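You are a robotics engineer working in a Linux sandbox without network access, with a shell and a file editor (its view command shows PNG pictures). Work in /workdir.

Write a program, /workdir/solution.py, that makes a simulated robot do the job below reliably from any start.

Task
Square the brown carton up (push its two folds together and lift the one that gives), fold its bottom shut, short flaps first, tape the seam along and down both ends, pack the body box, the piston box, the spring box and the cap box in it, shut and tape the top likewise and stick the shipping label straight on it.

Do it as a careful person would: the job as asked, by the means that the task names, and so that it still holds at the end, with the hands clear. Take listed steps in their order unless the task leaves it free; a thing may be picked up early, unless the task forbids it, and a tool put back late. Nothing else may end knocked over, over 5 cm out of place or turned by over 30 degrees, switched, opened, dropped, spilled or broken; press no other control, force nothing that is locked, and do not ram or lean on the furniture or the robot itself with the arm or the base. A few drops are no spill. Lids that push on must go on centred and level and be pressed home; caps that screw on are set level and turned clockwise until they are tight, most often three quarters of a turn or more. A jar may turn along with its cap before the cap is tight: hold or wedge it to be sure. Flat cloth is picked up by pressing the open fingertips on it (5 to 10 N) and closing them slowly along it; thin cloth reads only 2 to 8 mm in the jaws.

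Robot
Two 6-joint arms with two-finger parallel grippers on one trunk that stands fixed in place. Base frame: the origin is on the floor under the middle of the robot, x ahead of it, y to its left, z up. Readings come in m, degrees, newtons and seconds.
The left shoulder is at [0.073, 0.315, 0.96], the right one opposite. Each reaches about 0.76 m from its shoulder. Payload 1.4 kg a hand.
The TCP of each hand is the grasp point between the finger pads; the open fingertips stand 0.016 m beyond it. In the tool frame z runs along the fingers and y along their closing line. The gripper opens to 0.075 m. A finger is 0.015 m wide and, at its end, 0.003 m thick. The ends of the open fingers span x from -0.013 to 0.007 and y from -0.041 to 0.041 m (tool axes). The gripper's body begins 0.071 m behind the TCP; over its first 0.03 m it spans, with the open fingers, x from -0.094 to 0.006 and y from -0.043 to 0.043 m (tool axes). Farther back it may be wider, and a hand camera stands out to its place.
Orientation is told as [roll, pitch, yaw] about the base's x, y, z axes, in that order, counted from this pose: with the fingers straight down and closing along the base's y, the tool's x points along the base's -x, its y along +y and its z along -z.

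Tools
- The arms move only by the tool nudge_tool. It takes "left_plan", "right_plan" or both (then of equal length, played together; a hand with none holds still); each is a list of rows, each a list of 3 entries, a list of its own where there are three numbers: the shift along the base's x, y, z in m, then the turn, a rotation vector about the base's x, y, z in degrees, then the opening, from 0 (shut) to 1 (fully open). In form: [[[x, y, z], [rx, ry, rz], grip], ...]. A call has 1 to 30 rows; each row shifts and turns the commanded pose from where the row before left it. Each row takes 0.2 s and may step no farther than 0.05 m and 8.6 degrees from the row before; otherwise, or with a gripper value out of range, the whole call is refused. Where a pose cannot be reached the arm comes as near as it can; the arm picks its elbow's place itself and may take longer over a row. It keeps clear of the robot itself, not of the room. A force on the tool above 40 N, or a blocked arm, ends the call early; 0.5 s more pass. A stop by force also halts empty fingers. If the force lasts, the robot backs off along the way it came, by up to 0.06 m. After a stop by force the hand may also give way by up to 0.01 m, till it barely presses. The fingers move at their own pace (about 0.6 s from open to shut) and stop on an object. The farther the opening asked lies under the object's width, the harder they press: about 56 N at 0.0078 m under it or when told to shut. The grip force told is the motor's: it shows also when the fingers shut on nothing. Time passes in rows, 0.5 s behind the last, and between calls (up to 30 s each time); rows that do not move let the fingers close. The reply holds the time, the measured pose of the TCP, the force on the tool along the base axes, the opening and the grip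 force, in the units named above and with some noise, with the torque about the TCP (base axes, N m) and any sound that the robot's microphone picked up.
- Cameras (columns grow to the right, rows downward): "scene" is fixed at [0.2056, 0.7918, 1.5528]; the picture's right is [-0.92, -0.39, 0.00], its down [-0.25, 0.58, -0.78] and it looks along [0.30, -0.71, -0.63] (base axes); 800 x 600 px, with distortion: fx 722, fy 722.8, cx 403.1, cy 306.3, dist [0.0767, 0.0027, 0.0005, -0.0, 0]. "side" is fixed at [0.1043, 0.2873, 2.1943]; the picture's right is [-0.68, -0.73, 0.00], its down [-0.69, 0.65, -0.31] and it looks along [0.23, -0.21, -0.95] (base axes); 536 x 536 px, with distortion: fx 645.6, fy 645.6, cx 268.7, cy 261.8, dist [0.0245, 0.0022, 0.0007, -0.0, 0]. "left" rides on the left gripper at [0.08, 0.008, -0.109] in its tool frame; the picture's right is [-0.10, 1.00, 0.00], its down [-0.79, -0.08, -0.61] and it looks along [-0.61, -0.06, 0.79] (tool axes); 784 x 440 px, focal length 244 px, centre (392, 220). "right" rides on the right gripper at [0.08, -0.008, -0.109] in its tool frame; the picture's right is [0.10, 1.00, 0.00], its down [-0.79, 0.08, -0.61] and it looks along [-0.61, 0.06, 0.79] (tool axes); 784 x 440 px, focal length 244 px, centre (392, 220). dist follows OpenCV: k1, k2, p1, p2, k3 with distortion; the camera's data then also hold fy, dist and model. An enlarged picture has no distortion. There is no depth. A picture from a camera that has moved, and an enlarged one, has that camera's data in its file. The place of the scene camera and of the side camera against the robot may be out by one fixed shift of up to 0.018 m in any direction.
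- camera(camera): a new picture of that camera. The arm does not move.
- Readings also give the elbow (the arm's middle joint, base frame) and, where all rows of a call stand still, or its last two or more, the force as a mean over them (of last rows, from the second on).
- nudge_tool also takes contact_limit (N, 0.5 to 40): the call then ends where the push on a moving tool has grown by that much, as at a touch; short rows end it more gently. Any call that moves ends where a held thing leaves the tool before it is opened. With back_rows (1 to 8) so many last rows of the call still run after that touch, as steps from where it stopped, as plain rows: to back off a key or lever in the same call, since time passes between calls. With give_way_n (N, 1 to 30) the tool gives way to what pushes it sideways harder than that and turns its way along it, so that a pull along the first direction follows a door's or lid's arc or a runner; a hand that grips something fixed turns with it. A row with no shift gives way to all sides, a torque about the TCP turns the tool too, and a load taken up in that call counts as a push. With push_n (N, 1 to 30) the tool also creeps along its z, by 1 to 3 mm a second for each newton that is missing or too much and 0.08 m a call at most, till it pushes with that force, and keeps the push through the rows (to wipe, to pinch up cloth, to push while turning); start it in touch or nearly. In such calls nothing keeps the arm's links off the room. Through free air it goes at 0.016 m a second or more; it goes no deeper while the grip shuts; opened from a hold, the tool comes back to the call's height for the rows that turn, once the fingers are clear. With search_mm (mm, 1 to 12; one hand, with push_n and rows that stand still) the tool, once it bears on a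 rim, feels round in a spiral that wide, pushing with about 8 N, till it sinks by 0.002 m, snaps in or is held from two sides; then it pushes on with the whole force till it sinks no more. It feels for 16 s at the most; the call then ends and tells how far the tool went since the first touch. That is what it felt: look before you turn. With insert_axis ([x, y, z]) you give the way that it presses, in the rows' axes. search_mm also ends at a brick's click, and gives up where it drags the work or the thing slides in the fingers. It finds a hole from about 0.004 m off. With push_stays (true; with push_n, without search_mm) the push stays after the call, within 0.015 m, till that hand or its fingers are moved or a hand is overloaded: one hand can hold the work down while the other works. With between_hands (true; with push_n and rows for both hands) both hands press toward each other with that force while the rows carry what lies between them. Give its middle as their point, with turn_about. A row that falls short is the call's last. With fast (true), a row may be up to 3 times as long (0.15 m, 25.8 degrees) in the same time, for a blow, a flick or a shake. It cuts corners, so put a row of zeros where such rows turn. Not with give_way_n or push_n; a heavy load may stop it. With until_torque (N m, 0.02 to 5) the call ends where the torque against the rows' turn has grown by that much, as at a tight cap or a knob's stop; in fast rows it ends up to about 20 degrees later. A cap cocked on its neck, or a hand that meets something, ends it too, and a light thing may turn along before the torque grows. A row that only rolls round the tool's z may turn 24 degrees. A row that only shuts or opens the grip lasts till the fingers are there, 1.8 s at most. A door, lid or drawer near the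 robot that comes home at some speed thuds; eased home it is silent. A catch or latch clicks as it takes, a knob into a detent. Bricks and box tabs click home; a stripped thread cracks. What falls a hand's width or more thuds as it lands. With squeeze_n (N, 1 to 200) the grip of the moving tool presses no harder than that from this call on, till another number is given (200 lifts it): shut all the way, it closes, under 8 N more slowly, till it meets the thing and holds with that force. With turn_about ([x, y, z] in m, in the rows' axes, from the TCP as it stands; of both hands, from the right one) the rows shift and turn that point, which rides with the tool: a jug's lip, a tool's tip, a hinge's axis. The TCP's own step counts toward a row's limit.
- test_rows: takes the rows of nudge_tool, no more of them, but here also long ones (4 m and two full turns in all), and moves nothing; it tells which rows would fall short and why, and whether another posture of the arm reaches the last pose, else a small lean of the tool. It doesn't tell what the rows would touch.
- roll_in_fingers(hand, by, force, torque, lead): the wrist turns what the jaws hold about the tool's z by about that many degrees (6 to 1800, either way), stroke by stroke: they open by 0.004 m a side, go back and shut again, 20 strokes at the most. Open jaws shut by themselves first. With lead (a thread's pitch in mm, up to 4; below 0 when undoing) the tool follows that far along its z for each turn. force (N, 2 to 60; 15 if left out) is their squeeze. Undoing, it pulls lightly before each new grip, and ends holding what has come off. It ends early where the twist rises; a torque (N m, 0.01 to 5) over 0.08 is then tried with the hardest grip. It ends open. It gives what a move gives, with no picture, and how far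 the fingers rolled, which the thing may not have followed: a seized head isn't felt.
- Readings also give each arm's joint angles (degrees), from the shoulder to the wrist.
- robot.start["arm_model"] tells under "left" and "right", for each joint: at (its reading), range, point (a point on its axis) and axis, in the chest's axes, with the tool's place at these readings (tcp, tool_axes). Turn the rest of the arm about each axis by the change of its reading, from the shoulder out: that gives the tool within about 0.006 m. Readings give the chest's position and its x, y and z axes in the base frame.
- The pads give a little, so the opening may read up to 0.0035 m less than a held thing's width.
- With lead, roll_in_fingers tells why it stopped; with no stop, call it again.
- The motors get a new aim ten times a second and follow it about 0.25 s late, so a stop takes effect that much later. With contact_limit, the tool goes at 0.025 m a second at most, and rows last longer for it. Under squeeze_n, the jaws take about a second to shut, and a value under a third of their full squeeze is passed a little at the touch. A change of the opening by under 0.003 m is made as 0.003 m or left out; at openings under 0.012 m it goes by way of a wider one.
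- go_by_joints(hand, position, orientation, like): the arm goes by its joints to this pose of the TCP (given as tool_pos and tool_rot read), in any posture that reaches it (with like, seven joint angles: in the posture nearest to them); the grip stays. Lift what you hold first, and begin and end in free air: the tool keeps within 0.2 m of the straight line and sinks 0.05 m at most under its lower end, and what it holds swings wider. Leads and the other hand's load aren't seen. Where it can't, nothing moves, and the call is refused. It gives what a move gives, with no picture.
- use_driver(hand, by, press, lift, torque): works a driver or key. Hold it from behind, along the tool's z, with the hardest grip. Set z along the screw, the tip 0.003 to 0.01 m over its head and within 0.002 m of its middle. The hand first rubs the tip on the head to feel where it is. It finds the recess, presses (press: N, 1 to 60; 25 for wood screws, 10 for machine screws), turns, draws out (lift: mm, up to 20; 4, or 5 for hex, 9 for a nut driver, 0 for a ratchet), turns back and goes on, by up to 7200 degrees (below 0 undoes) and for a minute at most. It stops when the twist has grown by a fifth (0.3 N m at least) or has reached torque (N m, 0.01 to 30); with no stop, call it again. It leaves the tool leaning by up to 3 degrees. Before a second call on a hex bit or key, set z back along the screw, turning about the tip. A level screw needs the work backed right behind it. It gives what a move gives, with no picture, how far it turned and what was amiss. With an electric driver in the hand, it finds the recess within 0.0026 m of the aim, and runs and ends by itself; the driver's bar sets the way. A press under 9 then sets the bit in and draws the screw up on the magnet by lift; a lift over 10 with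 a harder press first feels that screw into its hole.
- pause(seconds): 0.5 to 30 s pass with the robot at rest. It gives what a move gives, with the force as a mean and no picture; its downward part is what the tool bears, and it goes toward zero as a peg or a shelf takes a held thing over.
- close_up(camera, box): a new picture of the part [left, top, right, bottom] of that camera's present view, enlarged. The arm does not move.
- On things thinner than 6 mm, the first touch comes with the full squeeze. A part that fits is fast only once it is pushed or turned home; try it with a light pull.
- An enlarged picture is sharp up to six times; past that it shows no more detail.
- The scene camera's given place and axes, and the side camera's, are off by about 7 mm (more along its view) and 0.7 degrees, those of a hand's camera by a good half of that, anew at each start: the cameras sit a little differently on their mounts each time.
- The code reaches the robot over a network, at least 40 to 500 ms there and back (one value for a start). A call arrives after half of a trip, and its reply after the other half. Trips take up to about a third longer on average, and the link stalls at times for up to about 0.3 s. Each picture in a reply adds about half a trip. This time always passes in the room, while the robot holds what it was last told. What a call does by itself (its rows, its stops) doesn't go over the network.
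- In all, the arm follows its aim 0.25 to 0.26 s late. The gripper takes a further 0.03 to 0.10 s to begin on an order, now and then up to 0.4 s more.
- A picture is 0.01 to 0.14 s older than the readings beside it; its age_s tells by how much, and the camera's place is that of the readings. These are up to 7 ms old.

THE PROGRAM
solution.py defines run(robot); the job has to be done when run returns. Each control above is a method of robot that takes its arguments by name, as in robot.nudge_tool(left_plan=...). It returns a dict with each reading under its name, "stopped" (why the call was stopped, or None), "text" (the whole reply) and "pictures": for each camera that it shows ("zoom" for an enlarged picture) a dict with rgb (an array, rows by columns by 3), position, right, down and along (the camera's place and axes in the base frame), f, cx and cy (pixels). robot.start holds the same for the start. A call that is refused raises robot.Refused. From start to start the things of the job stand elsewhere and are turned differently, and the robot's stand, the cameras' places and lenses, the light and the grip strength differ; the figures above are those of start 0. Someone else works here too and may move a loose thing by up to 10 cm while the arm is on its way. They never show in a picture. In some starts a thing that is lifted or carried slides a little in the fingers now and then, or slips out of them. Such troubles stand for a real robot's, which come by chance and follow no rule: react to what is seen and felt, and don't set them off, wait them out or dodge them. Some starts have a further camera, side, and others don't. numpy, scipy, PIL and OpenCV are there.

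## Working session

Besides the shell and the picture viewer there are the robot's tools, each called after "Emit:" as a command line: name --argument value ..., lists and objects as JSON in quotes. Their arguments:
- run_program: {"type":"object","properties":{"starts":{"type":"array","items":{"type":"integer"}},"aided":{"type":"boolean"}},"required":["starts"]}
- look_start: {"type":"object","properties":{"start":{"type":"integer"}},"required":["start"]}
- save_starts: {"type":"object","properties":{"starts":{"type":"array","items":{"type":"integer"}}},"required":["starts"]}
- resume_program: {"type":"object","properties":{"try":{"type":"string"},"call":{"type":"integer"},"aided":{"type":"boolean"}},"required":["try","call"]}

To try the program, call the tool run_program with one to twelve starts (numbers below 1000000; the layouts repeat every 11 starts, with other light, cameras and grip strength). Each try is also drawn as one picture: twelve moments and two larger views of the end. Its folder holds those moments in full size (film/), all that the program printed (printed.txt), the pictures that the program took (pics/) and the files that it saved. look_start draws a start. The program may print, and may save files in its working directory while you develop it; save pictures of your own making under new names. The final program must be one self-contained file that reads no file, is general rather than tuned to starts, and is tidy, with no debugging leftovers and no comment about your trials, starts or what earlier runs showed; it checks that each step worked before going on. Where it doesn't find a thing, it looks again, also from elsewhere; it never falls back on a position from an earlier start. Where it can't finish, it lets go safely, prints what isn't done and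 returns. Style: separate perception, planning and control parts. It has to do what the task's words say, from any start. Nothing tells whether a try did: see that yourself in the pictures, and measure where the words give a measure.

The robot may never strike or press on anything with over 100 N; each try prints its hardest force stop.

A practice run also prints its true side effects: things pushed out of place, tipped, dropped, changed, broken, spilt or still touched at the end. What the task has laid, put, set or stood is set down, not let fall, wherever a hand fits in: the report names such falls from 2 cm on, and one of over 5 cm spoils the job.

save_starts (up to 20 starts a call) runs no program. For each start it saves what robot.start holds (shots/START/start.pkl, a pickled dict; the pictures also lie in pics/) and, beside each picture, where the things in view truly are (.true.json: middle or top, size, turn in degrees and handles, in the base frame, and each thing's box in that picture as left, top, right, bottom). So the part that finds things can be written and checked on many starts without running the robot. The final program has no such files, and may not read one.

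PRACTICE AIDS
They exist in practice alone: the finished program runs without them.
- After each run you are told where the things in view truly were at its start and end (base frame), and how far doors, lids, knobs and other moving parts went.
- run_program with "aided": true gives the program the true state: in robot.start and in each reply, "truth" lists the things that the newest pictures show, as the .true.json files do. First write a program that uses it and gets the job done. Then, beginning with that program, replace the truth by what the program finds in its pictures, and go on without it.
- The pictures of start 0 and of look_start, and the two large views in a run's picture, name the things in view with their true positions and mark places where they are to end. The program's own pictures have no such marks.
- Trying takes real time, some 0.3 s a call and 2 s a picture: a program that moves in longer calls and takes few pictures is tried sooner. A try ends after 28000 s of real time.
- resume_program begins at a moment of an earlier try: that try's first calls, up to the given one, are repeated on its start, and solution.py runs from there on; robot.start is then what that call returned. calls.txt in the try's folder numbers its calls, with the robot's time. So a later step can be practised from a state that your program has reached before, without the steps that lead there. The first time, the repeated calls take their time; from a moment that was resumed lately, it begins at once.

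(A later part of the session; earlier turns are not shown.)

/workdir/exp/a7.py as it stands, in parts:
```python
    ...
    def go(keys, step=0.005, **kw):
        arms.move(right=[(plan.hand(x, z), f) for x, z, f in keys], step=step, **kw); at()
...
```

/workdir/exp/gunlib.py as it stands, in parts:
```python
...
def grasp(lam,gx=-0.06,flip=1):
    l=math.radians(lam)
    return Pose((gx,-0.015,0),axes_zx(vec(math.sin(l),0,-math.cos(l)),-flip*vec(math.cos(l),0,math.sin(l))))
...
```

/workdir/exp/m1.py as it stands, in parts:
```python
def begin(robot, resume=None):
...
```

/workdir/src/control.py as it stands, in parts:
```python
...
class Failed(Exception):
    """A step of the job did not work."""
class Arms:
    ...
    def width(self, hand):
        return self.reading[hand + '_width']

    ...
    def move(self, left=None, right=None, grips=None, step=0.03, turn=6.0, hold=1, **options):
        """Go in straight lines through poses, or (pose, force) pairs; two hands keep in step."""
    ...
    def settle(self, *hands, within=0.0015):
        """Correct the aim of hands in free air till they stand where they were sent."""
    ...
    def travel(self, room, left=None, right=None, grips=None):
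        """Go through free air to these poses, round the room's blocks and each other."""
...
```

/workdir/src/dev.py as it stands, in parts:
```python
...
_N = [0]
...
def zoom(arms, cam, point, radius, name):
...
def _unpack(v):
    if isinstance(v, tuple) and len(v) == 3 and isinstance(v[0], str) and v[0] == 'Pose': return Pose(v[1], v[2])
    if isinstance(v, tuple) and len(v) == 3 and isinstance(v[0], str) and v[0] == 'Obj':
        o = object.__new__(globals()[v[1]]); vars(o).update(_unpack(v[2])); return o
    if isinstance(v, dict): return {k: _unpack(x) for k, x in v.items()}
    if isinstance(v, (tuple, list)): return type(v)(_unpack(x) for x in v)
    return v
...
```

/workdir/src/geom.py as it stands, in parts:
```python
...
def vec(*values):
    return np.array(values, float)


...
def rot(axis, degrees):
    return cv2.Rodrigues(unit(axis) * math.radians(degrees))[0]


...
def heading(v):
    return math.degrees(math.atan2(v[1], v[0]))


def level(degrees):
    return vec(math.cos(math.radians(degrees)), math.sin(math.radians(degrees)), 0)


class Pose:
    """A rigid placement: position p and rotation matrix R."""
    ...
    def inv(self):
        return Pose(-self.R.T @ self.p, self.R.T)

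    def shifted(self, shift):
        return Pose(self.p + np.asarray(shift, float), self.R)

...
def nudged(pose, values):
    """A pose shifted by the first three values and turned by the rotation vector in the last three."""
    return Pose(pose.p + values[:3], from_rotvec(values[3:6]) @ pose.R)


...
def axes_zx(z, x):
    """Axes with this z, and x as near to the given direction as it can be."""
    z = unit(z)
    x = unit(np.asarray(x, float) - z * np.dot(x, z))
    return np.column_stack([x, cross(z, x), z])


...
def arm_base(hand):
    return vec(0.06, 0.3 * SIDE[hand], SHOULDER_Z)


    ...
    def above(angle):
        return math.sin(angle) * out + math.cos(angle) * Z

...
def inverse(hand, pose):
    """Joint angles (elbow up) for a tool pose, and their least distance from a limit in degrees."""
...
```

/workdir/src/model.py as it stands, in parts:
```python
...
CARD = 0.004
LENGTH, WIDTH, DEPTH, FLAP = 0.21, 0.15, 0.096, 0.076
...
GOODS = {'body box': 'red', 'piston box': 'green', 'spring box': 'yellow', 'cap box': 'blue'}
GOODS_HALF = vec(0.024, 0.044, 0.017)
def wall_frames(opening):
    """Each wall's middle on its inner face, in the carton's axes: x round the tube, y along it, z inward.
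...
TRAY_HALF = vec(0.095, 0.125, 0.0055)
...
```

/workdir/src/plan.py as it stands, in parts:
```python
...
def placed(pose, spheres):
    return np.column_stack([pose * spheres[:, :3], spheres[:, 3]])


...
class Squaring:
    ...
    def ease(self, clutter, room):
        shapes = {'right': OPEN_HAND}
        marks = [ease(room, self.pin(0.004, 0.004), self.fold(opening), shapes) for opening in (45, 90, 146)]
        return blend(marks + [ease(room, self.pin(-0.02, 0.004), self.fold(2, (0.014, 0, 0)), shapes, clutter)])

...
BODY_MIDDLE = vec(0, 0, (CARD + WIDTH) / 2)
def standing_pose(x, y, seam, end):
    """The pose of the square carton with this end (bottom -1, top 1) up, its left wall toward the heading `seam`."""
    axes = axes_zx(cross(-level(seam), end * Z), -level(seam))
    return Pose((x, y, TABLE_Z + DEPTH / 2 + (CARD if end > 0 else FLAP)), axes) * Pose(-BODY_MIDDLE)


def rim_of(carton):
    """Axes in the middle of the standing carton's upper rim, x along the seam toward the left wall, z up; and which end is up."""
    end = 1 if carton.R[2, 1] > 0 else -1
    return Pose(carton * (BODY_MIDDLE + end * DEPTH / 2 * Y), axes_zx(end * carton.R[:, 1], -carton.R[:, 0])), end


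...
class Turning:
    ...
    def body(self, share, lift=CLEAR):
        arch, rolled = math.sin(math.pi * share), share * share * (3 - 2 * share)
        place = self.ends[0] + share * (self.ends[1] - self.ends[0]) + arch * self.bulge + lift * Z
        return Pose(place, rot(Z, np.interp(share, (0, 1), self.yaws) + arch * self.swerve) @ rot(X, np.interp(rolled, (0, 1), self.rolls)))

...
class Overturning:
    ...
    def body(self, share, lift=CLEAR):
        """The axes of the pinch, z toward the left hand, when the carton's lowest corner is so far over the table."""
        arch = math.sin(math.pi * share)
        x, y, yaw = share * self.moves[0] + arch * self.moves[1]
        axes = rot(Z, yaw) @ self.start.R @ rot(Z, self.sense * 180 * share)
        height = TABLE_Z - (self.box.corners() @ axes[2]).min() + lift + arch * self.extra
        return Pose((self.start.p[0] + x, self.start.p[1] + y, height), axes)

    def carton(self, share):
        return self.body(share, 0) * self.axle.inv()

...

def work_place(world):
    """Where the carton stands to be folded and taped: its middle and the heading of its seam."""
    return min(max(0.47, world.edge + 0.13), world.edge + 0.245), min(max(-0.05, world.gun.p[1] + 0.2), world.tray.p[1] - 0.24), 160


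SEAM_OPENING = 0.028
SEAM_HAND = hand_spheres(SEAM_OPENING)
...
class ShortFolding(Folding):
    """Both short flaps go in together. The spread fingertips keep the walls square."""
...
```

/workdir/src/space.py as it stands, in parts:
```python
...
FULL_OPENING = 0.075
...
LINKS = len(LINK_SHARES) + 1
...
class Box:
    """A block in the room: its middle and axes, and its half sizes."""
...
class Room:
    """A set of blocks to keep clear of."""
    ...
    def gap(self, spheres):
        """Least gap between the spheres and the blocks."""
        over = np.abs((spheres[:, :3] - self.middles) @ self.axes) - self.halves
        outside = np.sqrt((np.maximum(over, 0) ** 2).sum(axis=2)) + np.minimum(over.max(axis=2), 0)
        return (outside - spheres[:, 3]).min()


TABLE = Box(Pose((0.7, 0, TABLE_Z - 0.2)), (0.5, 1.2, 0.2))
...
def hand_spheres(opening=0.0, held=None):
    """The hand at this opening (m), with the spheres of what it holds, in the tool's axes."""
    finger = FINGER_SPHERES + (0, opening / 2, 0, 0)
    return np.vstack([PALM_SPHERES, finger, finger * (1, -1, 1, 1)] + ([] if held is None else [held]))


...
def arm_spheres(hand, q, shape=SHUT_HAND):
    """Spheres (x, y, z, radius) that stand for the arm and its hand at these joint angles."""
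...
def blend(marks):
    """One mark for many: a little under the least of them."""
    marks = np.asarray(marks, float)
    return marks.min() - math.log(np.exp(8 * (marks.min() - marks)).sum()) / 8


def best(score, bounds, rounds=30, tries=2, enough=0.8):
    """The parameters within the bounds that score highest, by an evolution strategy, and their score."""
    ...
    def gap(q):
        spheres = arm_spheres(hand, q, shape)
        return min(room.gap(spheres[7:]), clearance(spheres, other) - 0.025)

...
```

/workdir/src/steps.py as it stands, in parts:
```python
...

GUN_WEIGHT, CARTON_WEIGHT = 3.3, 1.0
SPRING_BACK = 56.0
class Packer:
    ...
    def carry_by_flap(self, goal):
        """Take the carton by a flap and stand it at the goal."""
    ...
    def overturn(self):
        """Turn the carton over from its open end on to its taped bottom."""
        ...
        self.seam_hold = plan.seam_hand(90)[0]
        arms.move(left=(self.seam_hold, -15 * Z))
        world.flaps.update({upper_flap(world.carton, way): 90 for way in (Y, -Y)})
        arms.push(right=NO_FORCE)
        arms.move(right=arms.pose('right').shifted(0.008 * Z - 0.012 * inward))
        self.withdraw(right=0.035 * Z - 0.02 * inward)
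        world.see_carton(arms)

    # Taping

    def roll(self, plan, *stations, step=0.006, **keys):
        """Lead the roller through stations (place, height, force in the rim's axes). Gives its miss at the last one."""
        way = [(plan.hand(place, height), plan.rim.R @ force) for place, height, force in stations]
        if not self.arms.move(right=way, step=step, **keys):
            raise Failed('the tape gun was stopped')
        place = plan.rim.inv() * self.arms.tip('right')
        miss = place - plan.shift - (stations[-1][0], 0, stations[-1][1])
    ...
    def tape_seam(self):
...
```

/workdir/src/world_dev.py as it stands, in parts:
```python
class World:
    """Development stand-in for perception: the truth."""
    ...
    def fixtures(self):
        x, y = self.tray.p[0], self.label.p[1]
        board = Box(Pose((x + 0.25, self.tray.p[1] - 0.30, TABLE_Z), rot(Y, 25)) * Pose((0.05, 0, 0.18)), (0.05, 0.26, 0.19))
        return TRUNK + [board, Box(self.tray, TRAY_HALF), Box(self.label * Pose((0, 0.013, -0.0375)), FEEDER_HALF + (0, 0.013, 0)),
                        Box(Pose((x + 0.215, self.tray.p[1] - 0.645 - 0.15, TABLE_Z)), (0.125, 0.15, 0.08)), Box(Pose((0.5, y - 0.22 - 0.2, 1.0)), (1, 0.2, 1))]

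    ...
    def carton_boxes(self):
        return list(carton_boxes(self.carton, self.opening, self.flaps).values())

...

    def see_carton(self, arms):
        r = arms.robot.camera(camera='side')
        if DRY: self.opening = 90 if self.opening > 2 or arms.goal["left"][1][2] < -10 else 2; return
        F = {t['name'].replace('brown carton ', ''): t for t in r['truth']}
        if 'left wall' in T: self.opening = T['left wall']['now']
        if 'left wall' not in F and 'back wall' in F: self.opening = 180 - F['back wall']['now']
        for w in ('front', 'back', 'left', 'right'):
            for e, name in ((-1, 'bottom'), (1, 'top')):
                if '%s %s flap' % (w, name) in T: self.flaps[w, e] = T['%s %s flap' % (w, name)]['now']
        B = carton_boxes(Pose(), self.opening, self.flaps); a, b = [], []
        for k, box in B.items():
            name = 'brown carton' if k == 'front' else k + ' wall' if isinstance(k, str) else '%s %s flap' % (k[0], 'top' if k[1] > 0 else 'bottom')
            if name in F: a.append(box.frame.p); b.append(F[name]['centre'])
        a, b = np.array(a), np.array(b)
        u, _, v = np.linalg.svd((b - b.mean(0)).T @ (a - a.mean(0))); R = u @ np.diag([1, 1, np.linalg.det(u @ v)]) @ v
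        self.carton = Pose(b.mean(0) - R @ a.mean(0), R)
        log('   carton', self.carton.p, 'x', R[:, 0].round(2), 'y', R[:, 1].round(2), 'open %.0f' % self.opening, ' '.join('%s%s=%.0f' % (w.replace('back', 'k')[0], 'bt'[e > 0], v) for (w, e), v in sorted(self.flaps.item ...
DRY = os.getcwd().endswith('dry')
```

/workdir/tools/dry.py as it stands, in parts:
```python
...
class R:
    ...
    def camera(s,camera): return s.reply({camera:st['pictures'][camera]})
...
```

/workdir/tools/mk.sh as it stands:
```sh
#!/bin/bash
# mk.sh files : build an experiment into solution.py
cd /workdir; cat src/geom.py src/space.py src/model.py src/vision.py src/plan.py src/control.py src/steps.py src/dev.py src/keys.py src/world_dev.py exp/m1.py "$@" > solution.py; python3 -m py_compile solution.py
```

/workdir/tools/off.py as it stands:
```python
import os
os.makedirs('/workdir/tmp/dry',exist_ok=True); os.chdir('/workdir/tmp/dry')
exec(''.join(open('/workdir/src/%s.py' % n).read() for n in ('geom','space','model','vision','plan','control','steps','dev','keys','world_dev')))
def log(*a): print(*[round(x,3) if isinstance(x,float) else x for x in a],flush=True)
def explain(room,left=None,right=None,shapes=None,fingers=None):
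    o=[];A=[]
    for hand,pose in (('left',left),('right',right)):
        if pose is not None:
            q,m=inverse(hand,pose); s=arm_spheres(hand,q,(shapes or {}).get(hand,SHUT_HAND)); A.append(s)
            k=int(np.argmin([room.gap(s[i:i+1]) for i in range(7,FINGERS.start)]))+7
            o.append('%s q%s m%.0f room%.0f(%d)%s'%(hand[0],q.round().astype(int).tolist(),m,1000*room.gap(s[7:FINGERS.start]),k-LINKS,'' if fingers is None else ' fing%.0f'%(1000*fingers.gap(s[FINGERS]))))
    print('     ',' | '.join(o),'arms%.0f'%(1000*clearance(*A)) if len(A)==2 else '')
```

```bash
cd /workdir && python3 - <<'E'
p='src/plan.py'; s=open(p).read()
b=s.index('SEAM_OPENING = 0.028')
s=s[:b]+'''class Packing:
    """The left hand takes a box from the tray by its sides and sets it down in one quarter of the carton.
    The hand is nearly as long as the carton, so it goes in tilted, with its camera toward that quarter's end."""

    WIDE, NARROW = 0.068, 0.055
    SHAPES = {'left': hand_spheres(NARROW)}
    BOUNDS = [(-0.03, 0.03), (-10, 25), (0.05, 0.055), (0.031, 0.038), (-14, 14), (-10, 10), (-8, 8), (-0.04, 0.04), (-0.04, 0.04)] + 3 * [(-20, 20)]

    def __init__(self, world, name, quarter, along, lean, x, y, roll, pitch, yaw, *entry):
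        rim, box = rim_of(world.carton)[0], world.goods[name]
        toward = box.R[:, 1] * np.sign(box.R[:, 1] @ (arm_base('left') - box.p))
        self.start = Pose(box.p, axes_zx(Z, toward))
        self.grasp = Pose((along, 0, GOODS_HALF[2] + 0.001), axes_zx(rot(Y, -lean) @ -Z, X))
        self.body = Box(Pose(), GOODS_HALF[[1, 0, 2]])
        axes = rot(Z, yaw + 90 * (1 - quarter[0])) @ rot(X, roll) @ rot(Y, pitch)
        height = CARD - DEPTH - (self.body.corners() @ axes[2]).min()
        self.end = rim * Pose((quarter[0] * x, quarter[1] * y, height), axes)
        self.rest = rim * Pose((quarter[0] * x, quarter[1] * y, CARD - DEPTH + GOODS_HALF[2]), rot(Z, yaw + 90))
        self.above = nudged(self.end, (*entry[:2], DEPTH + FLAP + 0.012, *entry[2:]))
        self.spheres = np.array([(*(self.grasp.inv() * vec(a, b, 0)), 0.017) for a in (-0.027, 0, 0.027) for b in (-0.007, 0.007)])
        self.cost = 4 * abs(along) + 0.01 * math.hypot(roll, pitch) + 0.003 * np.linalg.norm(entry[2:])

    def pick(self, lift=0.0):
        return (self.start * self.grasp).shifted(lift * Z)

    def hand(self, share, lift=0.0):
        """The hand on its way from over the carton (0) to its floor (1)."""
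        return (self.above.toward(self.end, min(1.0, 1.6 * share)).shifted(Z * (self.above.p[2] - self.end.p[2]) * (min(1.0, 1.6 * share) - share))
                * self.grasp).shifted(lift * Z)

    @classmethod
    def plan(cls, world, name, quarter):
        others = [Box(pose, GOODS_HALF) for other, pose in world.goods.items() if other != name]
        room = Room([TABLE] + world.fixtures() + others + world.carton_boxes())
        sides = Room([box for key, box in carton_boxes(world.carton, 90, world.flaps).items() if key[1] != -1] + others)

        def score(*values):
            plan = cls(world, name, quarter, *values)
            marks = [ease(room, plan.pick(lift), shapes=cls.SHAPES) for lift in (0, 0.05)] + [1.0]
            for share in (0, 0.3, 0.45, 0.6, 0.8, 1):
                q, margin = inverse('left', plan.hand(share))
                corners = np.column_stack([plan.hand(share) * plan.grasp.inv() * plan.body.corners(), np.zeros(8)])
                marks += [(margin - 4) / 14, sides.gap(arm_spheres('left', q, cls.SHAPES['left'])[7:]) / 0.01, sides.gap(corners) / 0.01]
            return blend(marks) - plan.cost

        values, mark = best(score, cls.BOUNDS, 24, 2, 0.1)
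        log('   plan pack', name, quarter, values.round(3), mark)  #DEV
        return cls(world, name, quarter, *values), mark


'''+s[b:]
open(p,'w').write(s)
E
cat > tmp/q3.py <<'E'
exec(open('/workdir/tools/off.py').read())
S=_unpack(pickle.load(open('/workdir/runs/037_start5/cp_taped.pkl','rb'))); world=S['state']['packer'].world
world.flaps={(w,-1):90 for w in wall_frames(90)}
import time
G=dict(world.goods)
for x,y,seam in ((0.47,0.05,75),(0.45,0.08,70)):
  world.carton=standing_pose(x,y,seam,1); print(x,y,seam); t=time.time(); world.goods=dict(G)
  for name,qu in zip(GOODS,((1,1),(1,-1),(-1,1),(-1,-1))):
    plan,m=Packing.plan(world,name,qu)
    others = [Box(pose, GOODS_HALF) for other, pose in world.goods.items() if other != name]
    sides = Room([box for key, box in carton_boxes(world.carton, 90, world.flaps).items() if key[1] != -1] + others)
    print('   ',[(inverse('left',plan.hand(s))[0].round().astype(int).tolist(), round(1000*sides.gap(arm_spheres('left',inverse('left',plan.hand(s))[0],plan.SHAPES['left'])[7:]))) for s in (0,0.5,1)], inverse('left',plan.pick())[0].round())
    world.goods[name]=plan.rest
  print(time.time()-t)
E
python3 tmp/q3.py
```

```text
0.47 0.05 75
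   plan pack body box (1, 1) [ -0.007  -7.737   0.051   0.031  10.068   6.759   1.918   0.016  -0.035  -8.036 -16.869   7.542] -0.009
    [([29, 35, 59, 71, 75, -66], 56), ([26, 48, 58, 77, 74, -75], 11), ([26, 56, 65, 66, 74, -77], 3)] [-19.  43.  91.  38.  88. -17.]
   plan pack piston box (1, -1) [  0.03    6.491   0.05    0.033 -13.614 -10.     -7.023  -0.04   -0.04   -1.852  -4.912  -3.091] 0.108
    [([40, 35, 64, 66, 111, -75], 66), ([34, 43, 71, 55, 109, -78], 13), ([33, 52, 77, 41, 109, -79], 5)] [ -7.  45.  91.  51.  91. -10.]
   plan pack spring box (-1, 1) [  0.03   -4.638   0.054   0.031  -8.821 -10.     -0.116   0.04    0.04  -15.116 -17.678   2.434] -0.289
    [([25, 31, 70, 65, 77, 103], 63), ([32, 50, 55, 77, 82, 108], 10), ([34, 60, 58, 69, 82, 109], 2)] [-15.  67.  46.  63.  89. -16.]
   plan pack cap box (-1, -1) [ 0.029 -9.978  0.05   0.036 14.    -8.858 -3.827 -0.016  0.021  0.83  -5.248 -7.048] -0.036
    [([35, 35, 61, 67, 97, 98], 65), ([35, 45, 65, 57, 95, 105], 14), ([35, 52, 72, 42, 95, 106], 4)] [-6. 55. 69. 46. 90. -3.]
17.941859006881714
0.45 0.08 70
   plan pack body box (1, 1) [ -0.008  -6.954   0.051   0.031  10.002   8.546   1.848   0.017  -0.023  -7.699 -16.607  -4.662] -0.0
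    [([25, 29, 68, 74, 73, -88], 55), ([24, 41, 69, 75, 74, -85], 10), ([23, 50, 76, 63, 74, -85], 3)] [-19.  44.  90.  40.  88. -17.]
   plan pack piston box (1, -1) [  0.03    5.238   0.05    0.033 -14.     -9.87   -6.863  -0.04   -0.038  -0.651  -4.214   2.423] 0.117
    [([38, 28, 75, 63, 110, -76], 68), ([32, 35, 85, 47, 107, -85], 13), ([30, 44, 92, 31, 106, -87], 5)] [ -7.  44.  92.  49.  91. -10.]
   plan pack spring box (-1, 1) [  0.03   -9.707   0.051   0.031  -9.588 -10.      1.512   0.04    0.036  -6.228 -20.     -3.018] -0.084
    [([29, 27, 72, 70, 92, 97], 57), ([33, 43, 66, 76, 89, 103], 10), ([33, 52, 71, 65, 87, 105], 4)] [-16.  60.  59.  51.  87. -17.]
   plan pack cap box (-1, -1) [  0.03  -10.      0.051   0.036  14.     -9.93   -0.618  -0.04    0.04   -0.924  -3.456  -2.977] 0.083
    [([32, 19, 84, 60, 93, 98], 50), ([34, 34, 83, 49, 93, 102], 19), ([34, 44, 87, 35, 93, 103], 5)] [-6. 55. 69. 46. 90. -3.]
17.546826362609863
```

```bash
cd /workdir && python3 - <<'E'
p='src/plan.py'; s=open(p).read()
s=s.replace("""        sides = Room([box for key, box in carton_boxes(world.carton, 90, world.flaps).items() if key[1] != -1] + others)
""","""        sides = Room(others + [Box(box.frame * Pose(-0.05 * Z), box.half + 0.05 * Z)
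                               for key, box in carton_boxes(world.carton, 90, world.flaps).items() if key[1] != -1])
""")
s=s.replace("BOUNDS = [(-0.03, 0.03), (-10, 25), (0.05, 0.055), (0.031, 0.038), (-14, 14), (-10, 10), (-8, 8), (-0.04, 0.04), (-0.04, 0.04)] + 3 * [(-20, 20)]","BOUNDS = [(-0.032, -0.01), (0, 25), (0.05, 0.055), (0.031, 0.038), (-16, 16), (-6, 6), (-8, 8), (-0.04, 0.04), (-0.04, 0.04)] + 3 * [(-20, 20)]")
open(p,'w').write(s)
p='tmp/q3.py'; s=open(p).read()
s=s.replace("Room([box for key, box in","Room([Box(box.frame * Pose(-0.05 * Z), box.half + 0.05 * Z) for key, box in")
s=s.replace("    world.goods[name]=plan.rest","    sp=arm_spheres('left',inverse('left',plan.hand(1))[0],plan.SHAPES['left']); print('      ',sorted([(round(1000*sides.gap(sp[i:i+1])),i-LINKS) for i in range(7,len(sp))])[:6])\n    world.goods[name]=plan.rest")
open(p,'w').write(s)
E
python3 tmp/q3.py
```

```text
0.47 0.05 75
   plan pack body box (1, 1) [ -0.032   6.992   0.05    0.032   3.027  -2.44    8.      0.021  -0.008 -15.986  -9.107  -5.102] -0.409
    [([34, 41, 50, 79, 89, -68], 53), ([37, 54, 50, 80, 95, -61], 6), ([37, 63, 56, 69, 97, -59], -1)] [-17.  64.  54.  69.  92. -14.]
       [(-1, -1), (-1, 8), (1, 21), (6, 22), (8, 19), (9, 23)]
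   plan pack piston box (1, -1) [ -0.01   12.847   0.052   0.038 -12.148  -6.     -8.     -0.04   -0.003   3.284  -2.478  -0.962] -0.166
    [([42, 43, 55, 77, 116, -71], 56), ([38, 50, 62, 61, 112, -74], 13), ([37, 58, 68, 47, 111, -75], 1)] [-5. 60. 64. 69. 92. -8.]
       [(1, -1), (1, 18), (2, 8), (3, 13), (5, 10), (6, 9)]
   plan pack spring box (-1, 1) [-0.01   0.     0.051  0.032 -0.009  0.135 -2.346 -0.039 -0.034  0.517  1.736 -0.557] -6.009
    [([38, 44, 47, 91, 89, 110], 36), ([33, 43, 69, 68, 90, 106], -8), ([32, 50, 78, 51, 90, 105], -31)] [-14.  84.  14.  83.  90. -15.]
       [(-31, 8), (-9, 13), (-6, 14), (-6, 15), (-5, 16), (-2, 0)]
   plan pack cap box (-1, -1) [-0.01   0.     0.051  0.032  0.139  0.216 -1.635 -0.04  -0.017 -0.97   0.9    0.43 ] -4.364
    [([34, 62, 14, 104, 89, 108], 44), ([31, 64, 31, 85, 90, 104], -2), ([30, 67, 47, 67, 90, 103], -31)] [-5. 84. 14. 83. 90. -2.]
       [(-31, 8), (-12, 24), (-11, 21), (-11, 23), (-10, -1), (-10, 22)]
21.437890768051147
0.45 0.08 70
   plan pack body box (1, 1) [ -0.032   6.185   0.05    0.031   2.204  -3.414   8.      0.014  -0.026 -16.926 -14.01    7.943] -0.357
    [([35, 30, 69, 67, 93, -58], 57), ([36, 42, 71, 68, 97, -64], 6), ([36, 52, 77, 57, 98, -66], 0)] [-17.  63.  56.  67.  92. -15.]
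       [(0, -1), (0, 8), (0, 21), (6, 22), (8, 19), (9, 23)]
   plan pack piston box (1, -1) [ -0.01   13.991   0.053   0.038 -12.002  -5.138  -8.     -0.034  -0.007   0.889  -0.304   0.699] -0.199
    [([40, 34, 69, 70, 112, -77], 62), ([37, 40, 79, 52, 111, -81], 11), ([36, 49, 85, 36, 111, -82], 0)] [-5. 61. 62. 71. 92. -8.]
       [(0, 18), (1, -1), (2, 8), (3, 13), (5, 10), (5, 14)]
   plan pack spring box (-1, 1) [-0.01   0.     0.052  0.032 -0.024  0.183 -2.229 -0.039 -0.035  0.598  2.077 -0.597] -6.011
    [([37, 33, 65, 84, 89, 104], 36), ([31, 35, 82, 63, 90, 99], -7), ([30, 43, 91, 46, 90, 98], -31)] [-14.  84.  14.  83.  90. -15.]
       [(-31, 8), (-9, 13), (-6, 14), (-6, 15), (-6, 16), (-2, 0)]
   plan pack cap box (-1, -1) [-0.01   0.     0.051  0.032  0.048  0.151 -3.686 -0.039 -0.031  0.546  2.018 -0.387] -4.366
    [([34, 61, 14, 107, 89, 100], 42), ([30, 52, 53, 75, 90, 96], -5), ([29, 57, 65, 58, 90, 95], -31)] [-5. 84. 14. 83. 90. -2.]
       [(-31, 8), (-15, 24), (-14, 23), (-11, 21), (-11, 22), (-10, -1)]
20.82686161994934
```

```bash
cd /workdir && python3 - <<'E'
p='src/plan.py'; s=open(p).read()
a=s.index('class Packing'); b=s.index('SEAM_OPENING = 0.028')
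s=s[:a]+'''GOODS_WIDE, GOODS_NARROW = 0.068, 0.055
GOODS_SPHERES = np.array([(x, y, 0, GOODS_HALF[2]) for x in (-0.007, 0.007) for y in (-0.027, 0, 0.027)])


def goods_grasp(facing, along, lean):
    """The tool in a box's axes, across it: so far toward its camera's side and leaning so that the camera rises."""
    return Pose(R=rot(Z, 90 * facing)) * Pose((along, 0, GOODS_HALF[2] + 0.003), axes_zx(rot(Y, -lean) @ -Z, X))


def goods_ease(room, box, grasp):
    """How well the left hand can take or leave a box here."""
    shapes = {'left': hand_spheres(GOODS_WIDE)}
    return blend([ease(room, (box * grasp).shifted(lift * Z), shapes=shapes) for lift in (0, 0.05)]
                 + [room.gap(placed(box * grasp, shapes['left'])) / 0.008])


def room_without(world, name):
    return Room([TABLE] + world.fixtures() + world.carton_boxes() + [Box(pose, GOODS_HALF) for other, pose in world.goods.items() if other != name])


class Packing:
    """The left hand sets a box down in one quarter of the carton. The hand is nearly as long as the carton,
    so it holds the box by one end and goes in leaning, with its camera toward that quarter's end."""

    SHAPE = hand_spheres(GOODS_NARROW)
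    BOUNDS = [(-0.03, -0.005), (8, 25), (0.05, 0.055), (0.031, 0.038), (-14, 14), (-6, 6), (-6, 6), (-0.04, 0.04), (-0.04, 0.04)] + 3 * [(-20, 20)]

    def __init__(self, world, quarter, along, lean, x, y, roll, pitch, yaw, *entry):
        self.hold, rim = (along, lean), rim_of(world.carton)[0]
        self.grasp, turn = goods_grasp(1, along, lean), rot(Z, yaw - 90 * quarter[0])
        axes = turn @ rot(Y, roll) @ rot(X, pitch)
        self.end = rim * Pose((quarter[0] * x, quarter[1] * y, CARD - DEPTH + 0.004 + np.abs(axes[2]) @ GOODS_HALF), axes)
        self.rest = rim * Pose((quarter[0] * x, quarter[1] * y, CARD - DEPTH + GOODS_HALF[2]), turn)
        self.above = nudged(self.end, np.array((*entry[:2], DEPTH + FLAP + 0.008, *entry[2:])))
        self.cost = 0.01 * math.hypot(roll, pitch) + 0.003 * np.linalg.norm(entry[2:])

    def box(self, share):
        """The box on its way from over the carton (0) to its floor (1)."""
        pose = self.above.toward(self.end, min(1.0, 1.5 * share))
        return Pose((*pose.p[:2], np.interp(share, (0, 1), (self.above.p[2], self.end.p[2]))), pose.R)

    @classmethod
    def plan(cls, world, name, quarter):
        sides = Room([Box(pose, GOODS_HALF) for other, pose in world.goods.items() if other != name]
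                     + [Box(box.frame * Pose(-0.05 * Z), box.half + 0.05 * Z)
                        for key, box in carton_boxes(world.carton, 90, world.flaps).items() if key[1] != -1])

        def score(*values):
            plan, marks = cls(world, quarter, *values), [1.0]
            for share in (0, 0.25, 0.45, 0.65, 0.85, 1):
                q, margin = inverse('left', plan.box(share) * plan.grasp)
                marks += [(margin - 4) / 12, sides.gap(arm_spheres('left', q, cls.SHAPE)[7:]) / 0.01, sides.gap(placed(plan.box(share), GOODS_SPHERES)) / 0.01]
            return blend(marks) - plan.cost

        values, mark = best(score, cls.BOUNDS, 24, 2, 0.1)
        log('   plan pack', name, quarter, values.round(3), mark)  #DEV
        return cls(world, quarter, *values), mark


def plan_goods_grasp(world, name, hold):
    """The way round in which a box is best taken with this hold, and how well that goes."""
    room = room_without(world, name)
    return max(((facing, goods_ease(room, world.goods[name], goods_grasp(facing, *hold))) for facing in (1, -1)), key=lambda option: option[1])


def plan_goods_turn(world, name, hold):
    """A place on the tray where a box can be taken with this hold, and the grasp that brings it there."""
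    room, box = room_without(world, name), world.goods[name]
    others = Room([Box(pose, GOODS_HALF) for other, pose in world.goods.items() if other != name])

    def place(x, y, turn):
        return Pose((*(world.tray * vec(x, y, 0))[:2], box.p[2]), rot(Z, turn) @ box.R)

    def score(facing, x, y, turn, along, lean):
        goal, grasp = place(x, y, turn), goods_grasp(facing, along, lean)
        corners = Box(goal, GOODS_HALF).corners()
        marks = [goods_ease(room, pose, grasp) for pose in (box, goal)] + [max(goods_ease(room, goal, goods_grasp(way, *hold)) for way in (1, -1))]
        marks += [(others.gap(placed(goal, GOODS_SPHERES)) - 0.008) / 0.01, *((TRAY_HALF - np.abs(world.tray.inv() * corners).max(axis=0))[:2] / 0.008)]
        return blend(marks + [1.0]) - 3 * abs(along)

    facing = plan_goods_grasp(world, name, (0, -15))[0]
    values, mark = best(lambda *values: score(facing, *values), [(-0.06, 0.06), (-0.09, 0.09), (-95, 95), (-0.02, 0.025), (-35, 5)], 16, 2, 0.3)
    log('   plan goods turn', name, values.round(3), mark)  #DEV
    return place(*values[:3]), goods_grasp(facing, *values[3:])


'''+s[b:]
open(p,'w').write(s)
p='src/space.py'; s=open(p).read()
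open(p,'w').write(s)
E
cat > tmp/q3.py <<'E'
exec(open('/workdir/tools/off.py').read())
import time
for n in range(11):
  w=World(n); print(n,'tray',w.tray.p[:2],'gun',w.gun.p[:2],'label',w.label.p[:2])
for n,x,y,seam in ((5,0.45,0.08,70),(5,0.45,0.03,78)):
  world=World(n); world.flaps={(w,-1):90 for w in wall_frames(90)}; world.opening=90; world.gun=None
  world.carton=standing_pose(x,y,seam,1); print(x,y,seam); t=time.time()
  ShortFolding.plan(world,133)
  for name,qu in zip(GOODS,((1,1),(1,-1),(-1,1),(-1,-1))):
    plan,m=Packing.plan(world,name,qu)
    others = [Box(pose, GOODS_HALF) for other, pose in world.goods.items() if other != name]
    sides = Room([Box(box.frame * Pose(-0.05 * Z), box.half + 0.05 * Z) for key, box in carton_boxes(world.carton, 90, world.flaps).items() if key[1] != -1] + others)
    q=inverse('left',plan.box(1)*plan.grasp)[0]
    sp=arm_spheres('left',q,plan.SHAPE); print('      ',q.round(),inverse('left',plan.box(0)*plan.grasp)[0].round(),sorted([(round(1000*sides.gap(sp[i:i+1])),i-LINKS) for i in range(7,len(sp))])[:5])
    g=plan_goods_grasp(world,name,plan.hold); print('      direct',g)
    if g[1]<0.2: plan_goods_turn(world,name,plan.hold)
    world.goods[name]=plan.rest
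  print(time.time()-t)
E
python3 tmp/q3.py
```

```text
0 tray [0.548 0.343] gun [ 0.595 -0.225] label [ 0.502 -0.382]
1 tray [0.454 0.248] gun [ 0.481 -0.298] label [ 0.381 -0.491]
2 tray [0.39  0.339] gun [ 0.423 -0.217] label [ 0.331 -0.387]
3 tray [0.448 0.393] gun [ 0.461 -0.164] label [ 0.422 -0.337]
4 tray [0.453 0.288] gun [ 0.472 -0.261] label [ 0.424 -0.428]
5 tray [0.498 0.393] gun [ 0.538 -0.175] label [ 0.433 -0.351]
6 tray [0.398 0.393] gun [ 0.443 -0.185] label [ 0.377 -0.33 ]
7 tray [0.447 0.296] gun [ 0.467 -0.293] label [ 0.429 -0.471]
8 tray [0.498 0.343] gun [ 0.522 -0.212] label [ 0.435 -0.424]
9 tray [0.498 0.243] gun [ 0.535 -0.29 ] label [ 0.425 -0.48 ]
10 tray [0.501 0.446] gun [ 0.576 -0.1  ] label [ 0.437 -0.316]
0.45 0.08 70
   plan fold [45.   39.23 -5.27 -0.04 65.7  38.23  0.7   0.23] -0.127
   plan pack body box (1, 1) [ -0.03   15.336   0.05    0.031   5.509  -5.788   5.763  -0.005  -0.027 -13.654  -8.013   0.851] -0.092
       [ 35.  53.  73.  63.  97. -69.] [ 36.  33.  61.  80.  90. -68.] [(2, -1), (2, 8), (2, 21), (6, 22), (8, 23)]
      direct (-1, np.float64(-1.2763214004168757))
   plan goods turn body box [ -0.038  -0.054 -46.437   0.001 -12.305] 0.783
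   plan pack piston box (1, -1) [ -0.03   19.754   0.052   0.038 -13.602  -6.     -5.577  -0.033  -0.008   0.556   0.839  -1.034] 0.219
       [ 36.  46.  86.  37. 106. -79.] [ 40.  33.  67.  72. 106. -76.] [(4, 17), (4, 18), (6, 13), (8, 8), (8, 10)]
      direct (-1, np.float64(-1.5068402814430102))
   plan goods turn piston box [ -0.018  -0.049 -65.882  -0.001  -7.485] 0.998
   plan pack spring box (-1, 1) [-0.03  15.815  0.051  0.031 -5.466 -5.892 -5.924  0.028  0.013 -7.426 -7.464  2.342] -0.058
       [24. 49. 80. 57. 80. 88.] [19. 35. 63. 79. 76. 85.] [(1, -1), (2, 8), (2, 13), (6, 14), (8, 15)]
      direct (1, np.float64(-3.350715159828365))
   plan goods turn spring box [ -0.026  -0.055  95.     -0.    -17.654] 1.0
   plan pack cap box (-1, -1) [-0.014 23.625  0.052  0.038 14.    -5.976  6.    -0.033  0.037  0.333  0.979  1.261] 0.184
       [ 24.  43.  95.  25.  75. 100.] [21. 21. 86. 58. 74. 98.] [(4, 10), (5, 21), (6, 8), (6, 18), (6, 22)]
      direct (1, np.float64(-4.576127272415228))
   plan goods turn cap box [ -0.033  -0.053  95.     -0.001 -27.537] 0.998
17.325119972229004
0.45 0.03 78
   plan fold [48.15 39.47 -0.62  0.04 68.   38.02 -0.31  0.34] 0.54
   plan pack body box (1, 1) [ -0.03   12.717   0.051   0.031   4.369  -2.608   5.965   0.01   -0.031 -10.851 -15.584  -4.785] -0.219
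       [ 40.  63.  54.  72.  96. -56.] [ 44.  40.  53.  78.  98. -57.] [(1, -1), (1, 8), (1, 21), (5, 22), (7, 23)]
      direct (-1, np.float64(-0.5144250730082236))
   plan goods turn body box [ -0.039  -0.062 -46.916   0.002 -17.342] 0.786
   plan pack piston box (1, -1) [ -0.009  24.382   0.052   0.038 -14.     -6.     -6.     -0.029  -0.016   2.278  -9.131   1.142] 0.149
       [ 40.  57.  69.  49. 112. -67.] [ 47.  43.  56.  74. 121. -59.] [(4, 18), (5, -1), (5, 8), (5, 13), (6, 10)]
      direct (-1, np.float64(-1.22601440799403))
   plan goods turn piston box [-0.002 -0.075 95.     0.     1.592] 0.999
   plan pack spring box (-1, 1) [-0.03  15.761  0.05   0.031 -6.22  -5.947 -5.801  0.023  0.006 -6.839 -7.28   4.136] 0.031
       [ 29.  52.  74.  58.  79. 102.] [ 26.  37.  60.  77.  77. 103.] [(2, 8), (3, -1), (3, 13), (7, 14), (9, 11)]
      direct (1, np.float64(-3.350851635659713))
   plan goods turn spring box [  0.008  -0.071  86.425  -0.001 -35.   ] 0.996
   plan pack cap box (-1, -1) [-0.03  24.265  0.053  0.036 13.984 -6.     2.047 -0.039  0.038  0.427  0.61  -2.686] 0.089
       [ 27.  45.  91.  25.  77. 107.] [ 24.  24.  82.  58.  75. 102.] [(4, -2), (4, 9), (4, 10), (4, 22), (5, 21)]
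      direct (1, np.float64(-4.5664981052461915))
   plan goods turn cap box [  0.007  -0.028  95.      0.    -22.029] 0.999
16.534451723098755
```

```bash
cd /workdir && python3 - <<'E'
p='src/plan.py'; s=open(p).read()
s=s.replace("CARD - DEPTH + 0.004 + np.abs(axes[2]) @ GOODS_HALF","CARD - DEPTH + self.HOVER + np.abs(axes[2]) @ GOODS_HALF")
s=s.replace("    SHAPE = hand_spheres(GOODS_NARROW)\n","    SHAPE, HOVER = hand_spheres(GOODS_NARROW), 0.01\n")
s=s.replace("DEPTH + FLAP + 0.008, *entry[2:]","DEPTH + FLAP + 0.004, *entry[2:]")
a=s.index('def work_place'); b=s.index('GOODS_WIDE, GOODS_NARROW')
s=s[:a]+'''def work_place(world, seam):
    """The pose for the standing carton in which the hands work best with its seam at this heading."""
    rim, end = rim_of(world.carton) if world.standing() else (Pose(R=rot(Z, seam)), -1)
    seam += 180 * (level(seam) @ rim.R[:, 0] < 0)
    x = min(max(0.46, world.edge + 0.13), world.edge + 0.245)
    y = min(max(0.02, world.gun.p[1] + 0.2), world.tray.p[1] - 0.24)
    return standing_pose(x, y, seam, end)


'''+s[b:]
open(p,'w').write(s)
p='src/steps.py'; s=open(p).read()
s=s.replace("GUN_WEIGHT, CARTON_WEIGHT = 3.3, 1.0","GUN_WEIGHT, CARTON_WEIGHT, GOODS_WEIGHT = 3.3, 1.0, 1.0")
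b=s.index('    # Taping')
s=s[:b]+'''    # Packing

    def take_goods(self, name, grasp):
        arms, world = self.arms, self.world
        hand = world.goods[name] * grasp
        arms.travel(world.room(), left=hand.shifted(0.05 * Z), grips={'left': GOODS_WIDE / FULL_OPENING})
        arms.move(left=hand, step=0.015)
        arms.settle('left', within=0.002)
        arms.move(grips={'left': 0}, hold=5, squeeze_n=25)
        if not 0.04 < arms.width('left') < 0.054 and not DRY:
            raise Failed('the %s is not in the hand' % name)
        del world.goods[name]
        arms.held['left'], arms.load['left'] = placed(grasp.inv(), GOODS_SPHERES), (grasp.inv().p, GOODS_WEIGHT)
        arms.move(left=hand.shifted(0.055 * Z), step=0.015)

    def leave_goods(self, hand, sink, opening):
        """From this pose, lower the held box on to what is under it and let go."""
        arms = self.arms
        arms.settle('left', within=0.002)
        arms.held['left'] = arms.load['left'] = None
        arms.move(left=hand.shifted(-sink * Z), step=0.005)
        arms.move(grips={'left': opening / FULL_OPENING}, hold=2, squeeze_n=200)

    def pack(self, name, quarter):
        arms, world = self.arms, self.world
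        plan, _ = Packing.plan(world, name, quarter)
        facing, mark = plan_goods_grasp(world, name, plan.hold)
        if mark < 0.2:
            place, grasp = plan_goods_turn(world, name, plan.hold)
            self.take_goods(name, grasp)
            arms.move(left=[(place * grasp).shifted(lift * Z) for lift in (0.055, 0.008)], step=0.02)
            self.leave_goods(arms.goal['left'][0], 0.009, GOODS_WIDE)
            arms.move(left=(place * grasp).shifted(0.05 * Z))
            world.goods[name] = place
            world.see_goods(arms)
            facing, mark = plan_goods_grasp(world, name, plan.hold)
        self.take_goods(name, goods_grasp(facing, *plan.hold))
        way = [plan.box(share) * plan.grasp for share in np.linspace(0, 1, 7)]
        arms.travel(world.room(), left=way[0].shifted(0.01 * Z))
        arms.move(left=way[:2], step=0.015)
        arms.settle('left', within=0.002)
        arms.move(left=way[2:], step=0.012)
        zoom(arms, 'side', world.carton * BODY_MIDDLE + 0.07 * Z, 0.17, 'z%03d' % _N[0])  #DEV
        self.leave_goods(way[-1], plan.HOVER + 0.002, GOODS_NARROW)
        world.goods[name] = plan.rest
        arms.move(left=way[:0:-1], step=0.02)
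        log('      want', plan.rest.p)  #DEV
        world.see_goods(arms)
        world.see_carton(arms)

    def pack_all(self):
        names = sorted(GOODS, key=lambda name: np.linalg.norm(self.world.goods[name].p - arm_base('left')))
        for name, quarter in zip(names, itertools.product((1, -1), repeat=2)):
            self.pack(name, quarter)

'''+s[b:]
open(p,'w').write(s)
p='src/world_dev.py'; s=open(p).read()
s=s.replace("    def see_carton(self","""    def standing(self):
        return abs(self.carton.R[2, 1]) > 0.7

    def see_goods(self, arms):
        F = {t['name']: t for t in arms.robot.camera(camera='side').get('truth') or []}
        if DRY: return
        for k in GOODS:
            if k in F:
                t = F[k]
                if k in self.goods and np.linalg.norm(self.goods[k].p - t['centre']) > 0.0005: log('   goods', k, t['centre'], t['yaw'], t['tilt'])
                self.goods[k] = Pose(t['centre'], rot(Z, t['yaw']))

    def see_carton(self""")
open(p,'w').write(s)
E
cat > exp/a8.py <<'E'
def run(robot):
    P, arms, world, cp = begin(robot, ('034_start5', 'long'))
    arms.sounds = ''
    try:
        P.tape_seam(); cp('taped')
        P.overturn(); cp('over')
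        P.carry_by_flap(work_place(world, 78)); cp('placed')
        P.pack_all(); cp('packed')
    except (Failed, AssertionError) as e:
        log('!! FAILED', e)
E
tools/mk.sh exp/a8.py && time python3 tools/dry.py 5 | tail -25; grep plan tmp/dry/log.txt | cut -c1-200
```

```text
   !! margin 323 left 1.3 [ 38.  64.  48.  74.  93. -58.]
   !! body 323 pack left -0.001
   !! body 325 settle left -0.001
   !! body 326 settle left -0.001
   !! body 327 settle left -0.001
   !! body 328 leave_goods left -0.013
   !! body 329 leave_goods left -0.013
   !! margin 330 left 1.3 [ 38.  47.  44.  76.  93. -54.]
   !! body 330 pack left -0.001
   !! body 366 leave_goods left -0.001
   !! body 367 leave_goods left -0.001
   !! body 405 leave_goods left -0.006
start 5 calls 236 t 362
   plan tape [  1.13  21.63  56.03  -0.01  80.   -49.93 -66.43] 0.209
   plan overturn [  0.01   6.02  33.05 -26.28 -35.    44.11 -40.69 -33.75  42.25 -46.02 -31.76   0.01   0.06  24.31   0.05   0.02  10.36   0.01] [((1, 1), 0.31), ((1, -1), -1.83), ((-1, 1), -0.14), ((
   plan flap carry [ -0.001 -32.466   0.033  -0.      0.      0.089  -1.522] [(('left', 'right', 1), 1.04), (('right', 'front', 1), 1.01)]
   plan pack piston box (1, 1) [ -0.03   12.053   0.054   0.031   3.642  -6.      6.      0.037  -0.032 -16.307 -20.      5.006] -0.491
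   plan goods turn piston box [  0.041  -0.064 -35.259  -0.009 -21.852] 0.802
   plan pack body box (1, -1) [ -0.005  25.      0.05    0.034 -14.     -6.     -6.     -0.034  -0.04   -0.236 -16.33   -1.254] 0.377
   plan goods turn body box [  0.009  -0.065  95.      0.    -11.484] 0.999
   plan pack cap box (-1, 1) [ -0.03   14.756   0.051   0.031  -7.708  -6.     -5.745   0.04    0.033 -16.152  -9.398   4.548] 0.077
   plan goods turn cap box [  0.005  -0.064  87.947   0.001 -35.   ] 0.998
   plan pack spring box (-1, -1) [-0.03  23.684  0.051  0.032 13.336 -6.     0.805 -0.022  0.04  -1.439  1.481 -1.524] 0.199
   plan goods turn spring box [ -0.003  -0.014  95.      0.    -26.928] 0.999
real	1m3.183s
user	1m3.308s
sys	0m0.055s
```

```bash
cd /workdir && sed -i "s/P.carry_by_flap(work_place(world, 78))/P.carry_by_flap(work_place(world, 76).shifted((-0.03, 0.035, 0)))/" exp/a8.py && tools/mk.sh exp/a8.py && python3 tools/dry.py 5 | tail -8; grep 'plan pack' tmp/dry/log.txt | cut -c1-200
```

```text
   !! body 333 leave_goods left -0.006
   !! body 334 leave_goods left -0.006
   !! body 371 leave_goods left -0.001
   !! body 372 leave_goods left -0.001
   !! body 410 leave_goods left -0.007
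   !! body 411 leave_goods left -0.007
start 5 calls 241 t 371
   plan pack piston box (1, 1) [ -0.03   14.063   0.051   0.031   7.324  -6.      6.      0.008  -0.03  -19.52  -20.      4.548] -0.023
   plan pack body box (1, -1) [ -0.005  25.      0.05    0.034 -14.     -6.     -6.     -0.038  -0.028  -0.511  -6.947  -2.747] 0.419
   plan pack cap box (-1, 1) [ -0.03   14.26    0.051   0.031  -7.97   -6.     -5.658   0.04    0.021 -16.608 -10.747  -2.906] 0.079
   plan pack spring box (-1, -1) [-0.029 24.309  0.051  0.035 14.    -6.     3.465 -0.04   0.033 -1.325  0.047 -1.819] 0.316
```

Emit:
resume_program --try "034_start5" --call 213 --aided true

```text
start 5: the program ran to its end; ended at 409 s after 34 calls; force stops 0; side effects: carton left bottom is still touched; tape gun is still touched; carton back bottom is still touched; picture: runs/038_start5/film.png
truly, at the start (base frame, m): brown carton middle [0.545, 0.173, 0.742], turned -88.0 degrees; body box middle [0.437, 0.437, 0.762], turned -88.0 degrees; brown carton inside top [0.503, 0.172, 0.818], turned -88.0 degrees; piston box middle [0.437, 0.349, 0.762], turned -93.0 degrees; spring box middle [0.559, 0.437, 0.762], turned -91.0 degrees; cap box middle [0.559, 0.349, 0.762], turned -87.0 degrees; shipping label middle [0.433, -0.351, 0.815], turned -106.0 degrees; brown carton back bottom flap middle [0.464, 0.021, 0.751], turned to 0.0 degrees (shut 90.0, open 0.0); brown carton right bottom flap middle [0.468, -0.009, 0.744], turned to -0.0 degrees (shut 90.0, open 0.0); brown carton front bottom flap middle [0.459, 0.171, 0.742], turned to 0.0 degrees (shut 90.0, open 0.0); brown carton left bottom flap middle [0.462, 0.201, 0.748], turned to 0.0 degrees (shut 90.0,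 open 0.0); brown carton back wall middle [0.55, 0.023, 0.751], turned to 178.0 degrees (shut 90.0, open 0.0); brown carton left wall middle [0.544, 0.203, 0.748], turned to 2.0 degrees (shut 90.0, open 0.0); red tape gun middle [0.538, -0.175, 0.769], turned -2.0 degrees; grey goods tray middle [0.498, 0.393, 0.745], turned -90.0 degrees; brown carton back top flap middle [0.636, 0.026, 0.751], turned to 0.0 degrees (shut 90.0, open 0.0)
truly, at the end (base frame, m): brown carton middle [0.405, 0.081, 0.865], turned -64.0 degrees; body box middle [0.437, 0.437, 0.762], turned -88.0 degrees; brown carton inside top [0.475, 0.115, 0.904], turned -64.0 degrees; piston box middle [0.437, 0.349, 0.762], turned -93.0 degrees; spring box middle [0.559, 0.437, 0.762], turned -91.0 degrees; cap box middle [0.559, 0.349, 0.762], turned -87.0 degrees; shipping label middle [0.433, -0.351, 0.815], turned -106.0 degrees; brown carton right bottom flap middle [0.508, 0.051, 0.907], turned to 90.0 degrees (shut 90.0, open 0.0); brown carton back bottom flap middle [0.513, 0.127, 0.909], turned to 90.3 degrees (shut 90.0, open 0.0); red tape gun middle [0.371, 0.04, 0.99], turned -37.0 degrees; brown carton front bottom flap middle [0.435, 0.096, 0.935], turned to 53.2 degrees (shut 90.0, open 0.0); brown carton right wall middle [0.522, 0.016, 0.862], turned to 87.4 degrees (shut 90.0, open 0.0); brown carton back wall middle [0.546, 0.143, 0.86], turned to 92.6 degrees (shut 90.0, open 0.0); brown carton left bottom flap middle [0.445, 0.174, 0.907], turned to 90.0 degrees (shut 90.0, open 0.0); brown carton left wall middle [0.429, 0.208, 0.862], turned to 87.4 degrees (shut 90.0, open 0.0); brown carton front top flap middle [0.402, 0.08, 0.779], turned to -0.5 degrees (shut 90.0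, open 0.0)
truly, parts that move: brown carton back bottom flap turns from 90 (shut) to 0 (open) degrees: 0 at the start, 0 to 90.3 on the way, 90.3 at the end; brown carton right bottom flap turns from 90 (shut) to 0 (open) degrees: -0 at the start, -0 to 90.2 on the way, 90 at the end; brown carton front bottom flap turns from 90 (shut) to 0 (open) degrees: 0 at the start, 0 to 90.3 on the way, 53.2 at the end; brown carton left bottom flap turns from 90 (shut) to 0 (open) degrees: 0 at the start, 0 to 90.1 on the way, 90 at the end; brown carton back wall turns from 90 (shut) to 0 (open) degrees: 178 at the start, 91.5 to 178 on the way, 92.6 at the end; brown carton left wall turns from 90 (shut) to 0 (open) degrees: 2 at the start, 2 to 88.5 on the way, 87.4 at the end; brown carton back top flap turns from 90 (shut) to 0 (open) degrees: 0 at the start, 0 to 1.3 on the way, 1.3 at the end; brown carton left top flap turns from 90 (shut) to 0 (open) degrees: -0 at the start, -0 to -0 on the way, -0 at the end
```

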